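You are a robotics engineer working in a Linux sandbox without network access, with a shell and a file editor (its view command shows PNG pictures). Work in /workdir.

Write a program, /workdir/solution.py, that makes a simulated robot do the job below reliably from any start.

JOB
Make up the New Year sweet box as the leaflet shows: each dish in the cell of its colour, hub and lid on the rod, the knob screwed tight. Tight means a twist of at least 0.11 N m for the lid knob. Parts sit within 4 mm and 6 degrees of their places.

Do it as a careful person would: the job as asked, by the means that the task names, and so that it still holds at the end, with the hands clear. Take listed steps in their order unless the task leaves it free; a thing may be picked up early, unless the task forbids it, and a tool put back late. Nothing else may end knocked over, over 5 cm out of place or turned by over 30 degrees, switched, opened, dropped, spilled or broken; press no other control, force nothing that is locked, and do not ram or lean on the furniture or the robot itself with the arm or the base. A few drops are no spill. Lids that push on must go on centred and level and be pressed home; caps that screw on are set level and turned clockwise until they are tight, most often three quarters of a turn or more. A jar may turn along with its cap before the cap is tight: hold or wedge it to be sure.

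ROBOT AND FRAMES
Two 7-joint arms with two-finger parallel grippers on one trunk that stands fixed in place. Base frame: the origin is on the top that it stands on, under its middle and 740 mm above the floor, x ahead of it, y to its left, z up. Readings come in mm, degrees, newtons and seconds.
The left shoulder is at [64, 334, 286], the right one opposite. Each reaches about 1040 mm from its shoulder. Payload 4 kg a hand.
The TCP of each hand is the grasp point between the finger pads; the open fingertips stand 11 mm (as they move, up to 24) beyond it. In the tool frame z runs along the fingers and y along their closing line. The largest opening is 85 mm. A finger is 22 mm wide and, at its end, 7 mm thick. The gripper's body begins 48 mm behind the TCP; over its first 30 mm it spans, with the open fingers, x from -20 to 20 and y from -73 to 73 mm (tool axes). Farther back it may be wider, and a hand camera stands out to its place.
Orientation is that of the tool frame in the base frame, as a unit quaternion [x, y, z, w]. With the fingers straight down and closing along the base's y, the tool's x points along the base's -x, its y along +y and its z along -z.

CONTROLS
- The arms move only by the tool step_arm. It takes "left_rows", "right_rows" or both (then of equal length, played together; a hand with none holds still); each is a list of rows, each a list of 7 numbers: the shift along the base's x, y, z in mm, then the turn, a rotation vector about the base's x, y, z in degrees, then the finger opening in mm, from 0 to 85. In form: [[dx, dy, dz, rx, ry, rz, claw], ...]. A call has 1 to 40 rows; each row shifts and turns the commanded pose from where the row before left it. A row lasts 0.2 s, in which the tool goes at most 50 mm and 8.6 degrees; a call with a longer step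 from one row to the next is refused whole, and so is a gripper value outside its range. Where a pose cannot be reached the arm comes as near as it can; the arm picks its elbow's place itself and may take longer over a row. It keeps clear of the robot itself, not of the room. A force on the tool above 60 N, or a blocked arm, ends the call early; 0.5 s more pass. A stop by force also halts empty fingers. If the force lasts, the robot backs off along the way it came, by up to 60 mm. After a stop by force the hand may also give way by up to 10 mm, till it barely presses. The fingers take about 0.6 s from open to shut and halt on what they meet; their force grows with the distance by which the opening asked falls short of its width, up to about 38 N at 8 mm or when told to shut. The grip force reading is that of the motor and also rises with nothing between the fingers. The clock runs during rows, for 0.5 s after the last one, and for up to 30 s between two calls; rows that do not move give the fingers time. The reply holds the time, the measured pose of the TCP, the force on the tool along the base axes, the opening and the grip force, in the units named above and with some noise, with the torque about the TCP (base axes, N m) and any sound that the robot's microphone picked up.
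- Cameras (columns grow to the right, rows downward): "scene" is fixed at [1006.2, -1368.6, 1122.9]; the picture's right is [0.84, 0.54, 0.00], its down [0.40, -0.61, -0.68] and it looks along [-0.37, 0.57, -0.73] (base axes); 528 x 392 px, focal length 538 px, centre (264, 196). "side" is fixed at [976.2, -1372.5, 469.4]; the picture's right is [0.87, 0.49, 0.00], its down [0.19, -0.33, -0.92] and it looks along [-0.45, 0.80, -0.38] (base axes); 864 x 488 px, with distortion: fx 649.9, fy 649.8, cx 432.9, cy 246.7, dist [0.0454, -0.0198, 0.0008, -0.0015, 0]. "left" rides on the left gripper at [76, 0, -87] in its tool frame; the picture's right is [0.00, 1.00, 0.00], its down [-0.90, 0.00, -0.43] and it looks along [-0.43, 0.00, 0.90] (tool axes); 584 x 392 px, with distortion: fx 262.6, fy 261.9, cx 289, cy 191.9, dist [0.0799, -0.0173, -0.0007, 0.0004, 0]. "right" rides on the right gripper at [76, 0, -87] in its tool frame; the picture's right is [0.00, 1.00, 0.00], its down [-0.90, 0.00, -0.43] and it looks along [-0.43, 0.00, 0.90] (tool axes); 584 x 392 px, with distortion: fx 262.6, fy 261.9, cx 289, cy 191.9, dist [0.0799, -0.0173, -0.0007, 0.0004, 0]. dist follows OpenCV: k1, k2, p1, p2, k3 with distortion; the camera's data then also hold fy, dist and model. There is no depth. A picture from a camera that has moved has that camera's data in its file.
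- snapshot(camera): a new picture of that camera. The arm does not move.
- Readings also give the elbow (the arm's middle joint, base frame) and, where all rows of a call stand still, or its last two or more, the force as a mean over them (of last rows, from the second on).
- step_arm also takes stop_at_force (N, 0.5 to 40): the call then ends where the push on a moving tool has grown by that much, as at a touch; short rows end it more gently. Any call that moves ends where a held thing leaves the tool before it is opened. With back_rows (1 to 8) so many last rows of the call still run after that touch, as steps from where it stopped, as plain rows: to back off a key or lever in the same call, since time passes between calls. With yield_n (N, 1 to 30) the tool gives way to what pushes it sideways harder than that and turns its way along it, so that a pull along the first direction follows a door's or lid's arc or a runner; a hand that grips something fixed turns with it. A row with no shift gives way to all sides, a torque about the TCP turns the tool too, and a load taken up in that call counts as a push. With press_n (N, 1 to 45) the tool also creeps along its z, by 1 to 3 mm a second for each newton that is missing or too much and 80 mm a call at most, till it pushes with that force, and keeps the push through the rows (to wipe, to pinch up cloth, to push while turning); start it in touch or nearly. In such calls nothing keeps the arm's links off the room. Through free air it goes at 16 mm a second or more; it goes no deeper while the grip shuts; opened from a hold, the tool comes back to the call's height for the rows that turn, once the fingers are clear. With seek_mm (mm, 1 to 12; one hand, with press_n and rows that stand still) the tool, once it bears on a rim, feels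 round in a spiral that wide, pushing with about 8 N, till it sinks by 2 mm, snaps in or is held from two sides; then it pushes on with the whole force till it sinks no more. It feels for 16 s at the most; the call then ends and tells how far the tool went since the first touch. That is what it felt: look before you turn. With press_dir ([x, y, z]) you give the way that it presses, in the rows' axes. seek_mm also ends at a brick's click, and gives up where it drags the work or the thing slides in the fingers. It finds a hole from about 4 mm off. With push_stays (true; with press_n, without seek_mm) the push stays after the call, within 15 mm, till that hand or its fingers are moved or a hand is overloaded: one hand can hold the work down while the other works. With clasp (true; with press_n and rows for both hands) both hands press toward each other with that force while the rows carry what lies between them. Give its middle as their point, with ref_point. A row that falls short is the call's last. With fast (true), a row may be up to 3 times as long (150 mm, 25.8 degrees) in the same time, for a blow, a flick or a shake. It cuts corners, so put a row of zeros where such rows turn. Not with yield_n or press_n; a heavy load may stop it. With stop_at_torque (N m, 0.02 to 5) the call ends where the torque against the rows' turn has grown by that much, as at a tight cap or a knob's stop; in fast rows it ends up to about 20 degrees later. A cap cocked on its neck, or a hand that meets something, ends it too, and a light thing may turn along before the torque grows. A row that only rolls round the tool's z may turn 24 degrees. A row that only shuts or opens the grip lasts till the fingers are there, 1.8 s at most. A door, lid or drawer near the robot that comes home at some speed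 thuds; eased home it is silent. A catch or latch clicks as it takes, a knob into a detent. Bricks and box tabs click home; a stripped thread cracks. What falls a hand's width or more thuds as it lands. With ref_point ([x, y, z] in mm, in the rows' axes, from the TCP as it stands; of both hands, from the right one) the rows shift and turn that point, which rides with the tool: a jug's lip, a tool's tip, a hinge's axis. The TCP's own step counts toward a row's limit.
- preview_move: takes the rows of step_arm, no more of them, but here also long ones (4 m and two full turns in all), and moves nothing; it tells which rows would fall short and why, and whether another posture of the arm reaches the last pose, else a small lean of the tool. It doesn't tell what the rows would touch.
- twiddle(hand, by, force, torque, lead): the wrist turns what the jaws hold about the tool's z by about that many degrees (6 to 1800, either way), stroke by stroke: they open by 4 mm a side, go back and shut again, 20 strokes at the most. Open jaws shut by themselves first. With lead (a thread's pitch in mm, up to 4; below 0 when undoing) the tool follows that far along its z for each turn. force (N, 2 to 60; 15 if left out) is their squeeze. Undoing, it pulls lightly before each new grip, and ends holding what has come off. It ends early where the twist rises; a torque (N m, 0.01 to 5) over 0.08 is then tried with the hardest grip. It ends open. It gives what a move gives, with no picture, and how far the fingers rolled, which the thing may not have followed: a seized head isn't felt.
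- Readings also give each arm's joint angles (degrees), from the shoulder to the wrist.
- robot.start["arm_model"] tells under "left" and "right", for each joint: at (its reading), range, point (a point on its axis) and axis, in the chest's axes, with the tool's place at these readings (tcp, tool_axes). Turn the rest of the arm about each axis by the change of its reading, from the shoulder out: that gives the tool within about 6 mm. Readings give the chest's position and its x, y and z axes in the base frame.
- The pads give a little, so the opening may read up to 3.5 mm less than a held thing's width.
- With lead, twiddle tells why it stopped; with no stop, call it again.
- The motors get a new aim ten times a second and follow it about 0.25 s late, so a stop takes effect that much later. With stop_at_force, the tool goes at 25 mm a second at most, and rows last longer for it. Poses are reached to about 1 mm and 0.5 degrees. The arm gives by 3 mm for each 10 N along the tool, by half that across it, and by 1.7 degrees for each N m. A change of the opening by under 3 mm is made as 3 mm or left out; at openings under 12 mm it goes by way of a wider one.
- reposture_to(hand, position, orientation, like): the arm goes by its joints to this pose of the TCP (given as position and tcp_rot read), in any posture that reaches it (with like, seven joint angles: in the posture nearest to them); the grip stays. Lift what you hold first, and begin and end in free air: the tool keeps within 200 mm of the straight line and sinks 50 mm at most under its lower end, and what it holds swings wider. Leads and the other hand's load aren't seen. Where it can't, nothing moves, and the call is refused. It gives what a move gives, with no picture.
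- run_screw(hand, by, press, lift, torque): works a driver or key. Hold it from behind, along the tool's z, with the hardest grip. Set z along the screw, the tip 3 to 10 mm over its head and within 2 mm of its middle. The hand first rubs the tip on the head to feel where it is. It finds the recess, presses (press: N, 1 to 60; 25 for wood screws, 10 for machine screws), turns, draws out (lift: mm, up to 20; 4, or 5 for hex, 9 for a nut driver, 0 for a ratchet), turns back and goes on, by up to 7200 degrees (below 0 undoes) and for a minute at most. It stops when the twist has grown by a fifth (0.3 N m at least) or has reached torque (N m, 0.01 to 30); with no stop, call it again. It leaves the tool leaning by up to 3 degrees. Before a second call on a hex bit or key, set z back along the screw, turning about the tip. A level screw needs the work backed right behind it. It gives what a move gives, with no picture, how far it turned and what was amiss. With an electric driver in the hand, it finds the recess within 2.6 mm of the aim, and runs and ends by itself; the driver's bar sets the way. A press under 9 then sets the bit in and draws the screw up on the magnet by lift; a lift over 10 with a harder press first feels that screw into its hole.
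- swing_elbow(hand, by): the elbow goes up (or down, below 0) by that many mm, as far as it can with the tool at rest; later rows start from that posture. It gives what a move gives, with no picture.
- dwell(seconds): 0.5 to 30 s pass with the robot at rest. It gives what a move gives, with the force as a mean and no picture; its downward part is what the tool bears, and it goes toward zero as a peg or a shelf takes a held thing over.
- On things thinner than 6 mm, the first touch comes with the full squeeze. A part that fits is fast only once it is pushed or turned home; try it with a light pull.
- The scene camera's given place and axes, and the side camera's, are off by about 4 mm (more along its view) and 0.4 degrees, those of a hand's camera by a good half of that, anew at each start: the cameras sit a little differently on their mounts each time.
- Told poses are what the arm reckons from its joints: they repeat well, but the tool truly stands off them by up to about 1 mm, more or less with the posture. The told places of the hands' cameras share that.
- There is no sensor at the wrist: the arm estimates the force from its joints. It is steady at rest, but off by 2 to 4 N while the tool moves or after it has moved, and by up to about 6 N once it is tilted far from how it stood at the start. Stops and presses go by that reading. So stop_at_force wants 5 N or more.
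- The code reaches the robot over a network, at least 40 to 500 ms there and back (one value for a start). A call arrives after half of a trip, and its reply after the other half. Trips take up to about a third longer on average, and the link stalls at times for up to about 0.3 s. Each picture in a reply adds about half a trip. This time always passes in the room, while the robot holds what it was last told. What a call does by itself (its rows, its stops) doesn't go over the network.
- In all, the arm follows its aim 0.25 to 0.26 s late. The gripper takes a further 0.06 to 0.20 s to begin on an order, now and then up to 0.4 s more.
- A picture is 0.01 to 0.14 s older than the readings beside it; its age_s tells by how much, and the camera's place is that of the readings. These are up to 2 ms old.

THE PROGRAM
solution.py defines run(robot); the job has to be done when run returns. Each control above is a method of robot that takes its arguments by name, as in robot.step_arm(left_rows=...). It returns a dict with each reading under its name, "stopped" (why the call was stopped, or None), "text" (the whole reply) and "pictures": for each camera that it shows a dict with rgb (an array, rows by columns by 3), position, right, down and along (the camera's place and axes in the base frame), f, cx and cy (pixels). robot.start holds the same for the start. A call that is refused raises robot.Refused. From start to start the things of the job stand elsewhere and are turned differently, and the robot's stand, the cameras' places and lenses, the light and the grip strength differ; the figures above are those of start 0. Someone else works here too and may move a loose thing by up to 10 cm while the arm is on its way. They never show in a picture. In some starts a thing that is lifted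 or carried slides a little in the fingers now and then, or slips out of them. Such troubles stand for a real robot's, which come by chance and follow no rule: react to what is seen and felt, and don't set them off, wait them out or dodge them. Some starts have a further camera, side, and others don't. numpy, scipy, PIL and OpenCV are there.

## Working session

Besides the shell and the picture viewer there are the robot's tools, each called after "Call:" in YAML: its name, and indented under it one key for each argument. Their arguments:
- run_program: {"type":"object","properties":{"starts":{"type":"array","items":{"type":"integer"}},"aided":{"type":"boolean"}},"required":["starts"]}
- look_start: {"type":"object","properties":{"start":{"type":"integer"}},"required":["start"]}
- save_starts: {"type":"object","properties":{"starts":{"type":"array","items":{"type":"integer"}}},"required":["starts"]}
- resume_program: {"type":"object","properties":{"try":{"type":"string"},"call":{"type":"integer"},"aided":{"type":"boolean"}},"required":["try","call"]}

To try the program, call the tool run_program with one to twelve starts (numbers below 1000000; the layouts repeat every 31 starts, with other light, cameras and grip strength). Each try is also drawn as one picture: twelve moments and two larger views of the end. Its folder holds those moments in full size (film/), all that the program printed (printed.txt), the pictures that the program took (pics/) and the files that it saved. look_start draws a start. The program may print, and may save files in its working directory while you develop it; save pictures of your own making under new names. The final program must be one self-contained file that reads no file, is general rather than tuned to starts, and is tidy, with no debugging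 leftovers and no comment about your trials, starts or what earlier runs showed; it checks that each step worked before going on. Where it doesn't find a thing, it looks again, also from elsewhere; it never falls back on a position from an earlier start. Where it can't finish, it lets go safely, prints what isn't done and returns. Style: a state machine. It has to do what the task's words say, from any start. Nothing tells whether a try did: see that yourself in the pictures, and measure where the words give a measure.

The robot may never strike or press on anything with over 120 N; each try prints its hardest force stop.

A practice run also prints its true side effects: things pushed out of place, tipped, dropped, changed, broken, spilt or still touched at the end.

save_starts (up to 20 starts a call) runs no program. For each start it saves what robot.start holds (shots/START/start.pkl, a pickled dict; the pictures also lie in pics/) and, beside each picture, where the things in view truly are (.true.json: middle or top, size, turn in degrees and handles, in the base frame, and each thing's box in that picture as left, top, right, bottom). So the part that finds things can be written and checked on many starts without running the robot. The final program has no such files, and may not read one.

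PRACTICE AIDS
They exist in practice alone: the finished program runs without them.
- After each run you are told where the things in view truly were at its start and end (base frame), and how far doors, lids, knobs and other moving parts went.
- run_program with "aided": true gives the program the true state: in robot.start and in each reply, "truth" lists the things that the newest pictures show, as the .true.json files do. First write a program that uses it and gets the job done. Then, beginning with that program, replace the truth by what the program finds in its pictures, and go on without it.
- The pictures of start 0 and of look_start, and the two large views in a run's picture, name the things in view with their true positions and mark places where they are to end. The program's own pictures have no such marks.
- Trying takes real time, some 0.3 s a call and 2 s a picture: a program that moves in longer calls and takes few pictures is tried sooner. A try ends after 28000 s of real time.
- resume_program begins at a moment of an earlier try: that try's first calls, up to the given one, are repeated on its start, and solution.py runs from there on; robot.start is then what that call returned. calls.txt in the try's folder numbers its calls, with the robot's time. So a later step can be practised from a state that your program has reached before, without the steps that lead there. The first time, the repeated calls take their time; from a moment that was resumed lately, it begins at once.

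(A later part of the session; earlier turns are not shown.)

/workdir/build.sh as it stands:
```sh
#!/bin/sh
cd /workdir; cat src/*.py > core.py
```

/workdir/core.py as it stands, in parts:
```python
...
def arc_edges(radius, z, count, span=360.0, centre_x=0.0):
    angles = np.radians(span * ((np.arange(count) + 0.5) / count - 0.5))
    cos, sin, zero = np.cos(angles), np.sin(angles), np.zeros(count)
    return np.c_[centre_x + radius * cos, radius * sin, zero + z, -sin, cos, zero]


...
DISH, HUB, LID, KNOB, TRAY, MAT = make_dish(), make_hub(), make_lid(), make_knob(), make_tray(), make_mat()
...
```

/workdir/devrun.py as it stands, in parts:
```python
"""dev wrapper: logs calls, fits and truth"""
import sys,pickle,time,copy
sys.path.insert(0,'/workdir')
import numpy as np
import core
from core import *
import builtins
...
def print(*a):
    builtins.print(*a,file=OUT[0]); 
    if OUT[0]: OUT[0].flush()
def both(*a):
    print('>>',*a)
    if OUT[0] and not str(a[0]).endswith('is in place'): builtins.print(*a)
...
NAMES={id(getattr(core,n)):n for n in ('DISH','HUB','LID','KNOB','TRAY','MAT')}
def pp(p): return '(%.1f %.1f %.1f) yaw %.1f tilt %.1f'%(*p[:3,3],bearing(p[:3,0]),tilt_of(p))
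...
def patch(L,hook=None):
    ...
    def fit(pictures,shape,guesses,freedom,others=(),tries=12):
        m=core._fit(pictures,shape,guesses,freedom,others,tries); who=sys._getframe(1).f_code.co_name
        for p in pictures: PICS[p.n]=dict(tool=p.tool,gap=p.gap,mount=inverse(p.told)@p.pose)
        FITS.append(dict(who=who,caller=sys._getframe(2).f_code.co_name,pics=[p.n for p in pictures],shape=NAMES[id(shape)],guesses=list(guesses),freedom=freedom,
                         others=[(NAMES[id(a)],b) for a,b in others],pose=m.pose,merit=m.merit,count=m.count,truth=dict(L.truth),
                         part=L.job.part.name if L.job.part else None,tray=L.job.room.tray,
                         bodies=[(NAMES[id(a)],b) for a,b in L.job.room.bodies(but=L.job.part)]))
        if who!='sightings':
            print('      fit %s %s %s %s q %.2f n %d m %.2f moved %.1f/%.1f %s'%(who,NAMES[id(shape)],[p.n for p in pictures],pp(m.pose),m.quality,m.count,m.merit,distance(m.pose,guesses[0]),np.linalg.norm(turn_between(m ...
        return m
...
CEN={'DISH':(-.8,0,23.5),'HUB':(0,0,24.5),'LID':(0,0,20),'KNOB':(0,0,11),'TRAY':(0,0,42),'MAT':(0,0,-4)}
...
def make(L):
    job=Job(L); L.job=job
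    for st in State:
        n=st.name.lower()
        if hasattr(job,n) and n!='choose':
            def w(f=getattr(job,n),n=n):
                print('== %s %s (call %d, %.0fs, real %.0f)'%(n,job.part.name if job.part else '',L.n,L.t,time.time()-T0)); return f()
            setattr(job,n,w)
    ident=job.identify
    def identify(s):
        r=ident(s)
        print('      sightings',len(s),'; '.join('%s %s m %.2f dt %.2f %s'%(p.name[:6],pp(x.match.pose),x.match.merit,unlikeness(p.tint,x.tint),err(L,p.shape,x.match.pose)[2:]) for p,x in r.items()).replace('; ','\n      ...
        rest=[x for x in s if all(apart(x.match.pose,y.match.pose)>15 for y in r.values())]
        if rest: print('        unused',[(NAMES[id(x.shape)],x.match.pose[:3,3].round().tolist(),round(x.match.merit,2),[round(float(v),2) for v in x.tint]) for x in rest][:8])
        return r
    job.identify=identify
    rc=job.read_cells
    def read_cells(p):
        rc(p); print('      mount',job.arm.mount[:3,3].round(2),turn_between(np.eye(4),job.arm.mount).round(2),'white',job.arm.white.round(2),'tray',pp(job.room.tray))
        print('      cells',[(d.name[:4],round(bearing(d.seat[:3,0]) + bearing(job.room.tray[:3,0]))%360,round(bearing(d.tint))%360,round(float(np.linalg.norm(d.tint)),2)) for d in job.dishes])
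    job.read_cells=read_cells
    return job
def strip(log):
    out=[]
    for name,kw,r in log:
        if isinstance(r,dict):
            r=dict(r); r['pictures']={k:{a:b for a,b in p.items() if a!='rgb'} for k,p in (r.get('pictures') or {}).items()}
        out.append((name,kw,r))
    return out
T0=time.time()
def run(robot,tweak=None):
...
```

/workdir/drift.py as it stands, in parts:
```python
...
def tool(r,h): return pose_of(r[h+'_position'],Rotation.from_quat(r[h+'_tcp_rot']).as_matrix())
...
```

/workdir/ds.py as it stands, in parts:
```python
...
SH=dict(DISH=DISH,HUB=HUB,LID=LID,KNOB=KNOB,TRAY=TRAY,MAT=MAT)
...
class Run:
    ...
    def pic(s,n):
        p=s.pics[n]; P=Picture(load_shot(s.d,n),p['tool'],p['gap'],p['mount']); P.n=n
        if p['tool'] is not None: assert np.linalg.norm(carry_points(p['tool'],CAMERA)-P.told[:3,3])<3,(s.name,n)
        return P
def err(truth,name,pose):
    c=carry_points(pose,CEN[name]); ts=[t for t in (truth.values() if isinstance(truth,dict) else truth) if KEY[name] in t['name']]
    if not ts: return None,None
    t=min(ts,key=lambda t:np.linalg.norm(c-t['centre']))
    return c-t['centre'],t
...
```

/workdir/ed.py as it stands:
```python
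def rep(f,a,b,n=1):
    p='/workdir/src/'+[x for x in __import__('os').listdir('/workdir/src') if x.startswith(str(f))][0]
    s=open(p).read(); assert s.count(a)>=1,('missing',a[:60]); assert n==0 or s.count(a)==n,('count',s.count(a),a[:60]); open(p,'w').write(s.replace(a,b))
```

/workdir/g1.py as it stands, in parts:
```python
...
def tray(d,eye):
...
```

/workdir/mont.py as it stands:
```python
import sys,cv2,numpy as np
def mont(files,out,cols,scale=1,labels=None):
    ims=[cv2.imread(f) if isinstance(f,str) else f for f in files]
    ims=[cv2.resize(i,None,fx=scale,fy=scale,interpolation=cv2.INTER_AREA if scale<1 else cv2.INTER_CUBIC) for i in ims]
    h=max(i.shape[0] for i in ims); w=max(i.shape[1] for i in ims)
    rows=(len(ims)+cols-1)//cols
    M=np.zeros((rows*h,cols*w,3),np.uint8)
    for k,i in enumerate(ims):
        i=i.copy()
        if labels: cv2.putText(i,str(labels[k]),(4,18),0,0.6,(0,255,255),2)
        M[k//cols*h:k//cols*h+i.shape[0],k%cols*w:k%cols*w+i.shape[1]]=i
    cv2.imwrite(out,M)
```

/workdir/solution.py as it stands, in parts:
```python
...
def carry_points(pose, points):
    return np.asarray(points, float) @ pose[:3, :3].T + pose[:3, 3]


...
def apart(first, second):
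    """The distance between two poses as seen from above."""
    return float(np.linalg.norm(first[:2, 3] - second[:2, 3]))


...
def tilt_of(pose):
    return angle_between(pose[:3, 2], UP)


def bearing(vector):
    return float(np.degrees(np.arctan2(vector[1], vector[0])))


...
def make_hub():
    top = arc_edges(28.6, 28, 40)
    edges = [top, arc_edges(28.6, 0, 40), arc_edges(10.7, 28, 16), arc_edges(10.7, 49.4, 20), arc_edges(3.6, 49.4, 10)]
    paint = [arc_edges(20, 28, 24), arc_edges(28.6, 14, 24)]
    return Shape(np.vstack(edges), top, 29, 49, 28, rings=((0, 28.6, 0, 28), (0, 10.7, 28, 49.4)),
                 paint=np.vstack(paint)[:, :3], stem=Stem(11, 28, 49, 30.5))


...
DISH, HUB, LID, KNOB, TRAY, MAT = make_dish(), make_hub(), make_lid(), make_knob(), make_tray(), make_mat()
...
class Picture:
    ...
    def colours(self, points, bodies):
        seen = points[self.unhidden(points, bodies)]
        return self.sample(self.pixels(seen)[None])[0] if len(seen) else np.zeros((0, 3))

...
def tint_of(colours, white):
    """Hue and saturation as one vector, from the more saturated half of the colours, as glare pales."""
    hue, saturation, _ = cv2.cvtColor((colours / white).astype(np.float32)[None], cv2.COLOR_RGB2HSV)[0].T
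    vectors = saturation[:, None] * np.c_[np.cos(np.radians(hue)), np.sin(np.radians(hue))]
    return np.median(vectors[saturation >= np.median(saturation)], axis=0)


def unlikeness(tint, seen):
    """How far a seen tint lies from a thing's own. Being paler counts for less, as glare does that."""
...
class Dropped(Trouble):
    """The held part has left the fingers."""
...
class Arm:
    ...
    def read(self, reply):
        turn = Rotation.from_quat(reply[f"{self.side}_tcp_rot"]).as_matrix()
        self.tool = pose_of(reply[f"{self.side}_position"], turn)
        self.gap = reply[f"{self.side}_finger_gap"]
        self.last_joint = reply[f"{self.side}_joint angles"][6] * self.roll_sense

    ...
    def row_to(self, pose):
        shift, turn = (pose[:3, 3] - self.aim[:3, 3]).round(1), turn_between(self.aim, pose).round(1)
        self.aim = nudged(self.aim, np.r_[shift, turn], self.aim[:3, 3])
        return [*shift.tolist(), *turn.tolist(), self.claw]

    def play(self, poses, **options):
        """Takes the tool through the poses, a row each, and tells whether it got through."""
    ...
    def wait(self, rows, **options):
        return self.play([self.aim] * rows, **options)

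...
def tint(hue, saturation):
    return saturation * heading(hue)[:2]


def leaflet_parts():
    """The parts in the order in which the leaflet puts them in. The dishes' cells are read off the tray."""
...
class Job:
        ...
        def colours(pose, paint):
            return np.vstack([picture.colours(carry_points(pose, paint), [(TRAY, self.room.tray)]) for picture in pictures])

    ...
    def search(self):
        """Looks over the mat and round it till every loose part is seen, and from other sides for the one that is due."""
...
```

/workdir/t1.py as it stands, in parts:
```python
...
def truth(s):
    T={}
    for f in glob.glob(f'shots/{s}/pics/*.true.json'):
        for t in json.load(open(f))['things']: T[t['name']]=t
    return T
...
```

Call:
run_program:
  starts: [31,38,40,42]

```text
start 31: the program ran to its end; ended at 693 s after 293 calls; force stops 0; side effects: none; picture: runs/015_start31/film.png
truly, at the start (base frame, mm): red date dish middle [446.0, -497.0, 32.0], turned 43.0 degrees; melon seed dish middle [199.0, -469.0, 32.0], turned 22.0 degrees; green raisin dish middle [448.0, -357.0, 32.0], turned 48.0 degrees; kumquat dish middle [414.0, -686.0, 32.0], turned -85.0 degrees; peanut dish middle [296.0, -343.0, 32.0], turned 55.0 degrees; lotus seed dish middle [530.0, -311.0, 28.0], turned 43.0 degrees; dried plum dish middle [368.0, -557.0, 32.0], turned 155.0 degrees; haw candy dish middle [414.0, -213.0, 29.0], turned 47.0 degrees; centre hub middle [332.0, -454.0, 33.0], turned -168.0 degrees; sweet box lid middle [772.0, -758.0, 28.0], turned -147.0 degrees; lid knob middle [542.0, -818.0, 19.0], turned 137.0 degrees; labelled board middle [315.0, 33.0, 30.0], turned -45.0 degrees; end board middle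 [341.0, 58.0, 30.0], turned -45.0 degrees; end board middle [366.0, 83.0, 30.0], turned -45.0 degrees; back board middle [392.0, 109.0, 30.0], turned -45.0 degrees; board rack middle [354.0, 71.0, 10.0], turned -45.0 degrees
truly, at the end (base frame, mm): red date dish middle [531.0, -651.0, 38.0], turned -135.0 degrees; melon seed dish middle [578.0, -671.0, 38.0], turned -90.0 degrees; green raisin dish middle [624.0, -651.0, 38.0], turned -45.0 degrees; kumquat dish middle [644.0, -605.0, 38.0], turned -1.0 degrees; peanut dish middle [626.0, -557.0, 38.0], turned 44.0 degrees; lotus seed dish middle [578.0, -539.0, 38.0], turned 90.0 degrees; dried plum dish middle [531.0, -558.0, 38.0], turned 135.0 degrees; haw candy dish middle [512.0, -604.0, 38.0], turned 180.0 degrees; centre hub middle [578.0, -604.0, 39.0], turned -171.0 degrees; sweet box lid middle [577.0, -604.0, 62.0], turned -156.0 degrees; lid knob middle [577.0, -604.0, 93.0], turned 142.0 degrees; round sweet box middle [577.0, -604.0, 50.0], turned -45.0 degrees; sweet box board middle [553.0, -601.0, 4.0], turned -45.0 degrees; labelled board middle [315.0, 33.0, 30.0], turned -45.0 degrees; end board middle [341.0, 58.0, 30.0], turned -45.0 degrees; end board middle [366.0, 83.0, 30.0], turned -45.0 degrees
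hub is in place
kumquat dish is in place
green raisin dish is in place
melon seed dish is in place
red date dish is in place
haw candy dish is in place
dried plum dish is in place
lotus seed dish is in place
peanut dish is in place
lid is in place
knob is in place
the box is made up and its knob is tight

start 38: the program ran to its end; ended at 675 s after 322 calls; force stops 0; side effects: none; picture: runs/015_start38/film.png
truly, at the start (base frame, mm): red date dish middle [446.0, -497.0, 32.0], turned 43.0 degrees; melon seed dish middle [167.0, -398.0, 29.0], turned -83.0 degrees; green raisin dish middle [448.0, -357.0, 32.0], turned 48.0 degrees; kumquat dish middle [443.0, -697.0, 32.0], turned 50.0 degrees; peanut dish middle [308.0, -358.0, 32.0], turned 39.0 degrees; lotus seed dish middle [558.0, -335.0, 28.0], turned -157.0 degrees; dried plum dish middle [321.0, -625.0, 29.0], turned 38.0 degrees; haw candy dish middle [422.0, -244.0, 32.0], turned -139.0 degrees; centre hub middle [378.0, -427.0, 33.0], turned -45.0 degrees; sweet box lid middle [791.0, -752.0, 28.0], turned 46.0 degrees; lid knob middle [492.0, -767.0, 19.0], turned 109.0 degrees; sweet box leaflet middle [680.0, -155.0, 145.0], turned -49.0 degrees; labelled board middle [315.0, 33.0, 30.0], turned -45.0 degrees; end board middle [341.0, 58.0, 30.0], turned -45.0 degrees; end board middle [366.0, 83.0, 30.0], turned -45.0 degrees; back board middle [392.0, 109.0, 30.0], turned -45.0 degrees
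truly, at the end (base frame, mm): red date dish middle [530.0, -651.0, 38.0], turned -135.0 degrees; melon seed dish middle [576.0, -672.0, 38.0], turned -90.0 degrees; green raisin dish middle [622.0, -651.0, 38.0], turned -45.0 degrees; kumquat dish middle [642.0, -605.0, 38.0], turned 0.0 degrees; peanut dish middle [623.0, -558.0, 38.0], turned 45.0 degrees; lotus seed dish middle [577.0, -539.0, 38.0], turned 90.0 degrees; dried plum dish middle [529.0, -558.0, 38.0], turned 135.0 degrees; haw candy dish middle [509.0, -604.0, 38.0], turned 179.0 degrees; centre hub middle [577.0, -605.0, 39.0], turned -43.0 degrees; sweet box lid middle [576.0, -605.0, 62.0], turned 78.0 degrees; lid knob middle [577.0, -605.0, 93.0], turned 125.0 degrees; round sweet box middle [577.0, -605.0, 50.0], turned -45.0 degrees; sweet box board middle [552.0, -602.0, 4.0], turned -45.0 degrees; end board middle [341.0, 58.0, 30.0], turned -45.0 degrees; labelled board middle [315.0, 33.0, 30.0], turned -45.0 degrees; end board middle [366.0, 83.0, 30.0], turned -45.0 degrees
pick, hub: it has moved
check, hub: it does not seem to sit in its place
hub is in place
kumquat dish is in place
green raisin dish is in place
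melon seed dish is in place
red date dish is in place
haw candy dish is in place
dried plum dish is in place
lotus seed dish is in place
peanut dish is in place
lid is in place
knob is in place
the box is made up and its knob is tight

start 40: the program ran to its end; ended at 702 s after 334 calls; force stops 0; side effects: none; picture: runs/015_start40/film.png
truly, at the start (base frame, mm): red date dish middle [446.0, -497.0, 32.0], turned 43.0 degrees; melon seed dish middle [185.0, -385.0, 29.0], turned -17.0 degrees; green raisin dish middle [448.0, -357.0, 32.0], turned 48.0 degrees; kumquat dish middle [376.0, -568.0, 32.0], turned 53.0 degrees; peanut dish middle [284.0, -336.0, 32.0], turned -138.0 degrees; lotus seed dish middle [568.0, -377.0, 31.0], turned 29.0 degrees; dried plum dish middle [306.0, -498.0, 32.0], turned 38.0 degrees; haw candy dish middle [417.0, -216.0, 30.0], turned 134.0 degrees; centre hub middle [364.0, -404.0, 33.0], turned -89.0 degrees; sweet box lid middle [807.0, -732.0, 28.0], turned 36.0 degrees; lid knob middle [414.0, -651.0, 19.0], turned -37.0 degrees; labelled board middle [315.0, 33.0, 30.0], turned -45.0 degrees; end board middle [341.0, 58.0, 30.0], turned -45.0 degrees; end board middle [366.0, 83.0, 30.0], turned -45.0 degrees; back board middle [392.0, 109.0, 30.0], turned -45.0 degrees; board rack middle [354.0, 71.0, 10.0], turned -45.0 degrees
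truly, at the end (base frame, mm): red date dish middle [532.0, -655.0, 38.0], turned -134.0 degrees; melon seed dish middle [580.0, -674.0, 38.0], turned -90.0 degrees; green raisin dish middle [626.0, -655.0, 38.0], turned -45.0 degrees; kumquat dish middle [645.0, -607.0, 38.0], turned 0.0 degrees; peanut dish middle [626.0, -560.0, 38.0], turned 45.0 degrees; lotus seed dish middle [579.0, -541.0, 38.0], turned 90.0 degrees; dried plum dish middle [533.0, -561.0, 38.0], turned 135.0 degrees; haw candy dish middle [512.0, -608.0, 38.0], turned -179.0 degrees; centre hub middle [580.0, -607.0, 39.0], turned -110.0 degrees; sweet box lid middle [579.0, -606.0, 62.0], turned 3.0 degrees; lid knob middle [579.0, -607.0, 93.0], turned -15.0 degrees; round sweet box middle [579.0, -607.0, 50.0], turned -45.0 degrees; sweet box board middle [554.0, -604.0, 4.0], turned -45.0 degrees; labelled board middle [315.0, 33.0, 30.0], turned -45.0 degrees; end board middle [341.0, 58.0, 30.0], turned -45.0 degrees; end board middle [366.0, 83.0, 30.0], turned -45.0 degrees
pick, hub: it has moved
check, hub: it does not seem to sit in its place
hub is in place
kumquat dish is in place
green raisin dish is in place
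melon seed dish is in place
red date dish is in place
haw candy dish is in place
dried plum dish is in place
lotus seed dish is in place
peanut dish is in place
red date dish needs another look
red date dish is in place
lid is in place
knob is in place
the box is made up and its knob is tight

start 42: the program ran to its end; ended at 607 s after 295 calls; force stops 0; side effects: none; picture: runs/015_start42/film.png
truly, at the start (base frame, mm): red date dish middle [446.0, -497.0, 32.0], turned 43.0 degrees; melon seed dish middle [173.0, -481.0, 28.0], turned 94.0 degrees; green raisin dish middle [448.0, -357.0, 32.0], turned 48.0 degrees; kumquat dish middle [442.0, -742.0, 29.0], turned 130.0 degrees; peanut dish middle [271.0, -377.0, 32.0], turned 149.0 degrees; lotus seed dish middle [579.0, -371.0, 29.0], turned -27.0 degrees; dried plum dish middle [306.0, -498.0, 32.0], turned 38.0 degrees; haw candy dish middle [378.0, -288.0, 32.0], turned 42.0 degrees; centre hub middle [378.0, -427.0, 33.0], turned -45.0 degrees; sweet box lid middle [809.0, -735.0, 28.0], turned -140.0 degrees; lid knob middle [573.0, -810.0, 19.0], turned -133.0 degrees; sweet box leaflet middle [701.0, -133.0, 145.0], turned -43.0 degrees; end board middle [366.0, 83.0, 30.0], turned -45.0 degrees; end board middle [341.0, 58.0, 30.0], turned -45.0 degrees; back board middle [392.0, 109.0, 30.0], turned -45.0 degrees; labelled board middle [315.0, 33.0, 30.0], turned -45.0 degrees
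truly, at the end (base frame, mm): red date dish middle [532.0, -653.0, 38.0], turned -135.0 degrees; melon seed dish middle [579.0, -674.0, 38.0], turned -90.0 degrees; green raisin dish middle [625.0, -653.0, 38.0], turned -45.0 degrees; kumquat dish middle [644.0, -607.0, 38.0], turned 0.0 degrees; peanut dish middle [625.0, -559.0, 38.0], turned 45.0 degrees; lotus seed dish middle [579.0, -541.0, 38.0], turned 90.0 degrees; dried plum dish middle [533.0, -560.0, 38.0], turned 135.0 degrees; haw candy dish middle [513.0, -606.0, 38.0], turned 180.0 degrees; centre hub middle [579.0, -606.0, 39.0], turned -66.0 degrees; sweet box lid middle [579.0, -607.0, 62.0], turned 179.0 degrees; lid knob middle [579.0, -606.0, 93.0], turned -136.0 degrees; round sweet box middle [579.0, -606.0, 50.0], turned -45.0 degrees; sweet box board middle [554.0, -603.0, 4.0], turned -45.0 degrees; end board middle [341.0, 58.0, 30.0], turned -45.0 degrees; end board middle [366.0, 83.0, 30.0], turned -45.0 degrees; labelled board middle [315.0, 33.0, 30.0], turned -45.0 degrees
hub is in place
kumquat dish is in place
green raisin dish is in place
melon seed dish is in place
red date dish is in place
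haw candy dish is in place
dried plum dish is in place
lotus seed dish is in place
peanut dish is in place
lid is in place
knob is in place
the box is made up and its knob is tight
```

```bash
cd /workdir; cp solution.py fallback_015.py; cat > e6.py <<'E'
from ds import *
import glob,re
from multiprocessing import Pool
def work(d):
    R=Run(d[5:]); txt=open(d+'/verbose.txt').read()
    white=np.array([float(x) for x in re.search(r'white \[([^\]]*)\]',txt).group(1).split()])
    cells={a:tint(h,s) for a,y,h,s in eval(re.search(r'cells (\[.*\])',txt).group(1))}
    parts={p.name:cells.get(p.name[:4],p.tint) if p.shape is DISH else p.tint for p in leaflet_parts()}
    rows=[]
    for f in R.fits:
        if f['who']=='sits_well':
            sh=SH[f['shape']]; P=[R.pic(n) for n in f['pics']]; others=[(SH[a],b) for a,b in f['others']]
            e,t=err(f['truth'],f['shape'],f['pose']); name={'centre hub':'hub','sweet box lid':'lid','lid knob':'knob'}.get(t['name'],t['name'])
            c=np.vstack([p.colours(carry_points(f['pose'],sh.paint),[(sh,f['pose']),*others]) for p in P])
            if len(c)>10: s=tint_of(c,white); rows.append((name,f['caller'],unlikeness(parts[name],s),len(c),d[9:],f['pics'],round(bearing(s)),round(np.linalg.norm(s),2)))
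    return rows
if __name__=='__main__':
    rows=sum(Pool(2).map(work,sorted(glob.glob('runs/014_*'))),[])
    for k in sorted({r[:2] for r in rows}):
        r=[x for x in rows if x[:2]==k]; w=max(r,key=lambda x:x[2]); print(k,len(r),np.median([x[2] for x in r]).round(2),round(w[2],2),w[3:])
E
OMP_NUM_THREADS=1 python3 e6.py
```

```text
('dried plum dish', 'check') 10 0.06 0.08 (79, 'start13', [211], -94, np.float32(0.56))
('dried plum dish', 'review') 13 0.05 0.08 (74, 'start19', [310], -91, np.float32(0.4))
('green raisin dish', 'check') 17 0.08 0.15 (79, 'start26', [285], 105, np.float32(0.46))
('green raisin dish', 'review') 17 0.05 0.15 (79, 'start26', [284], 106, np.float32(0.5))
('haw candy dish', 'check') 10 0.03 0.06 (79, 'start4', [159], -37, np.float32(0.32))
('haw candy dish', 'review') 13 0.02 0.04 (79, 'start3', [227], -22, np.float32(0.33))
('hub', 'check') 10 0.43 0.55 (30, 'start10', [58], 8, np.float32(0.94))
('hub', 'review') 19 0.06 0.23 (24, 'start6', [282], 72, np.float32(0.37))
('knob', 'check') 10 0.07 0.12 (21, 'start4', [283], 38, np.float32(0.81))
('knob', 'screw') 10 0.07 0.11 (42, 'start29', [331, 334], 38, np.float32(0.79))
('kumquat dish', 'check') 15 0.04 0.06 (79, 'start10', [81], 23, np.float32(0.73))
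('kumquat dish', 'review') 19 0.05 0.09 (79, 'start10', [263], 21, np.float32(0.67))
('lid', 'check') 10 0.04 0.06 (41, 'start19', [331], 1, np.float32(0.71))
('lotus seed dish', 'check') 15 0.04 0.08 (79, 'start22', [217], 52, np.float32(0.58))
('lotus seed dish', 'review') 13 0.05 0.08 (79, 'start6', [282], 50, np.float32(0.61))
('melon seed dish', 'check') 10 0.04 0.1 (79, 'start4', [119], -163, np.float32(0.09))
('melon seed dish', 'review') 15 0.02 0.08 (73, 'start3', [227], 35, np.float32(0.06))
('peanut dish', 'check') 10 0.03 0.09 (79, 'start26', [270], -138, np.float32(0.73))
('peanut dish', 'review') 10 0.03 0.05 (79, 'start6', [282], -137, np.float32(0.58))
('red date dish', 'check') 14 0.05 0.09 (79, 'start13', [170], 2, np.float32(0.59))
('red date dish', 'review') 15 0.06 0.08 (79, 'start10', [263], 2, np.float32(0.62))
```

```bash
cd /workdir; cat > e7.py <<'E'
from ds import *
import glob,re
V={'cur':HUB.paint,'top':np.vstack([arc_edges(16,28,16),arc_edges(24,28,24),arc_edges(7,49.4,12)])[:,:3],
 'top+stemside':np.vstack([arc_edges(20,28,24),arc_edges(7,49.4,12),arc_edges(10.7,42,16)])[:,:3]}
res={k:[] for k in V}
for d in sorted(glob.glob('runs/014_*')):
    R=Run(d[5:]); txt=open(d+'/verbose.txt').read()
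    white=np.array([float(x) for x in re.search(r'white \[([^\]]*)\]',txt).group(1).split()])
    for f in R.fits:
        if f['shape']=='HUB' and f['merit']>.45:
            e,t=err(f['truth'],'HUB',f['pose'])
            if e is None or np.linalg.norm(e)>8: continue
            P=R.pic(f['pics'][-1])
            for k,v in V.items():
                c=P.colours(carry_points(f['pose'],v),[(HUB,f['pose'])])
                if len(c)>10: res[k].append((unlikeness(tint(44,.72),tint_of(c,white)),f['who']))
for k,r in res.items():
    print(k,[(w,len(x),np.median(x).round(2),round(max(x),2)) for w in sorted({b for a,b in r}) for x in [[a for a,b in r if b==w]]])
E
python3 e7.py | sed 's/np.float64//g'
```

```text
cur [('held_pose', 40, (0.33), 0.59), ('pick', 10, (0.03), 0.06), ('resting_pose', 18, (0.03), 0.06), ('sightings', 65, (0.05), 0.24), ('sits_well', 29, (0.18), 0.55)]
top [('held_pose', 40, (0.14), 0.25), ('pick', 10, (0.02), 0.06), ('resting_pose', 18, (0.02), 0.06), ('sightings', 65, (0.03), 0.25), ('sits_well', 29, (0.04), 0.25)]
top+stemside [('held_pose', 40, (0.2), 0.28), ('pick', 10, (0.05), 0.09), ('resting_pose', 18, (0.05), 0.09), ('sightings', 63, (0.05), 0.25), ('sits_well', 29, (0.07), 0.22)]
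```

```bash
cd /workdir; python3 - <<'E'
from ed import rep
rep(2,'paint = [arc_edges(20, 28, 24), arc_edges(28.6, 14, 24)]','paint = [arc_edges(16, 28, 16), arc_edges(24, 28, 24), arc_edges(7, 49.4, 12)]')
s=open('devrun.py').read()
s+='''

def drops(prob=1.0,only=None,frac=None,seed=0):
    """fault injection: lets each part go once at a random point of its way"""
    def tweak(job,L):
        rng=np.random.default_rng([seed,int(abs(L.start['right_joint angles'][0]*10)),int(L.start['pictures']['scene']['rgb'].sum())])
        done=set(); co=job.carry_over
        def carry_over(set_downs):
            arm,part=job.arm,job.part
            if part in done or (only and not any(o in part.name for o in only)): return co(set_downs)
            done.add(part)
            if rng.random()>prob: return co(set_downs)
            def follow(poses):
                del arm.follow
                u=rng.uniform(*(frac or (0.15,1.0))); k=max(1,int(u*len(poses))); w=arm.load
                rows=[arm.row_to(p) for p in poses[max(0,k-38):k]] if k<=38 else None
                if rows is None:
                    arm.play(poses[:k-30]); rows=[arm.row_to(p) for p in poses[k-30:k]]
                arm.load=None; arm.claw=w+8
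                rows+=[arm.row_to(p) for p in (poses[k:k+2] or poses[-1:])]
                arm.read(L.step_arm(**{arm.side+'_rows':rows}))
                arm.wait(2); arm.claw=0.; arm.wait(4); arm.aim=arm.tool
                p=arm.tool@job.hold
                both('INJECT drop %s at %.2f: %s, %.0f from tray'%(part.name,u,pp(p),apart(p,job.room.tray)))
                job.watch=part.name
                raise Dropped('it slipped out of the fingers')
            arm.follow=follow
            try: return co(set_downs)
            finally: arm.__dict__.pop('follow',None)
        job.carry_over=carry_over
    return tweak
'''
s=s.replace('''    job.read_cells=read_cells
''','''    job.read_cells=read_cells
    tr=job.trace
    def trace():
        try: return tr()
        finally:
            key={'hub':'hub','lid':'box lid'}.get(job.part.name,job.part.name); t=[v for k,v in L.truth.items() if key in k]
            p=job.part.pose
            if t: both('   TRACE %s true %s tilt %s (%.0f from tray) -> %s'%(job.part.name,t[0]['centre'],t[0]['tilt'],np.linalg.norm(np.subtract(t[0]['centre'][:2],job.room.tray[:2,3])),'None' if p is None else 'err %s tilt %.0f'%((carry_points(p,CEN[NAMES[id(job.part.shape)]])-t[0]['centre']).round(),tilt_of(p))))
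    job.trace=trace
''')
s=s.replace("if who!='sightings':","if who not in ('sightings','trace'):")
open('devrun.py','w').write(s)
open('solution.py','w').write('''import sys
sys.path.insert(0,'/workdir')
import devrun
def run(robot): devrun.run(robot,devrun.drops(prob=0.6))
''')
E
./build.sh; python3 -c "import devrun"
```

```text
(no output)
```

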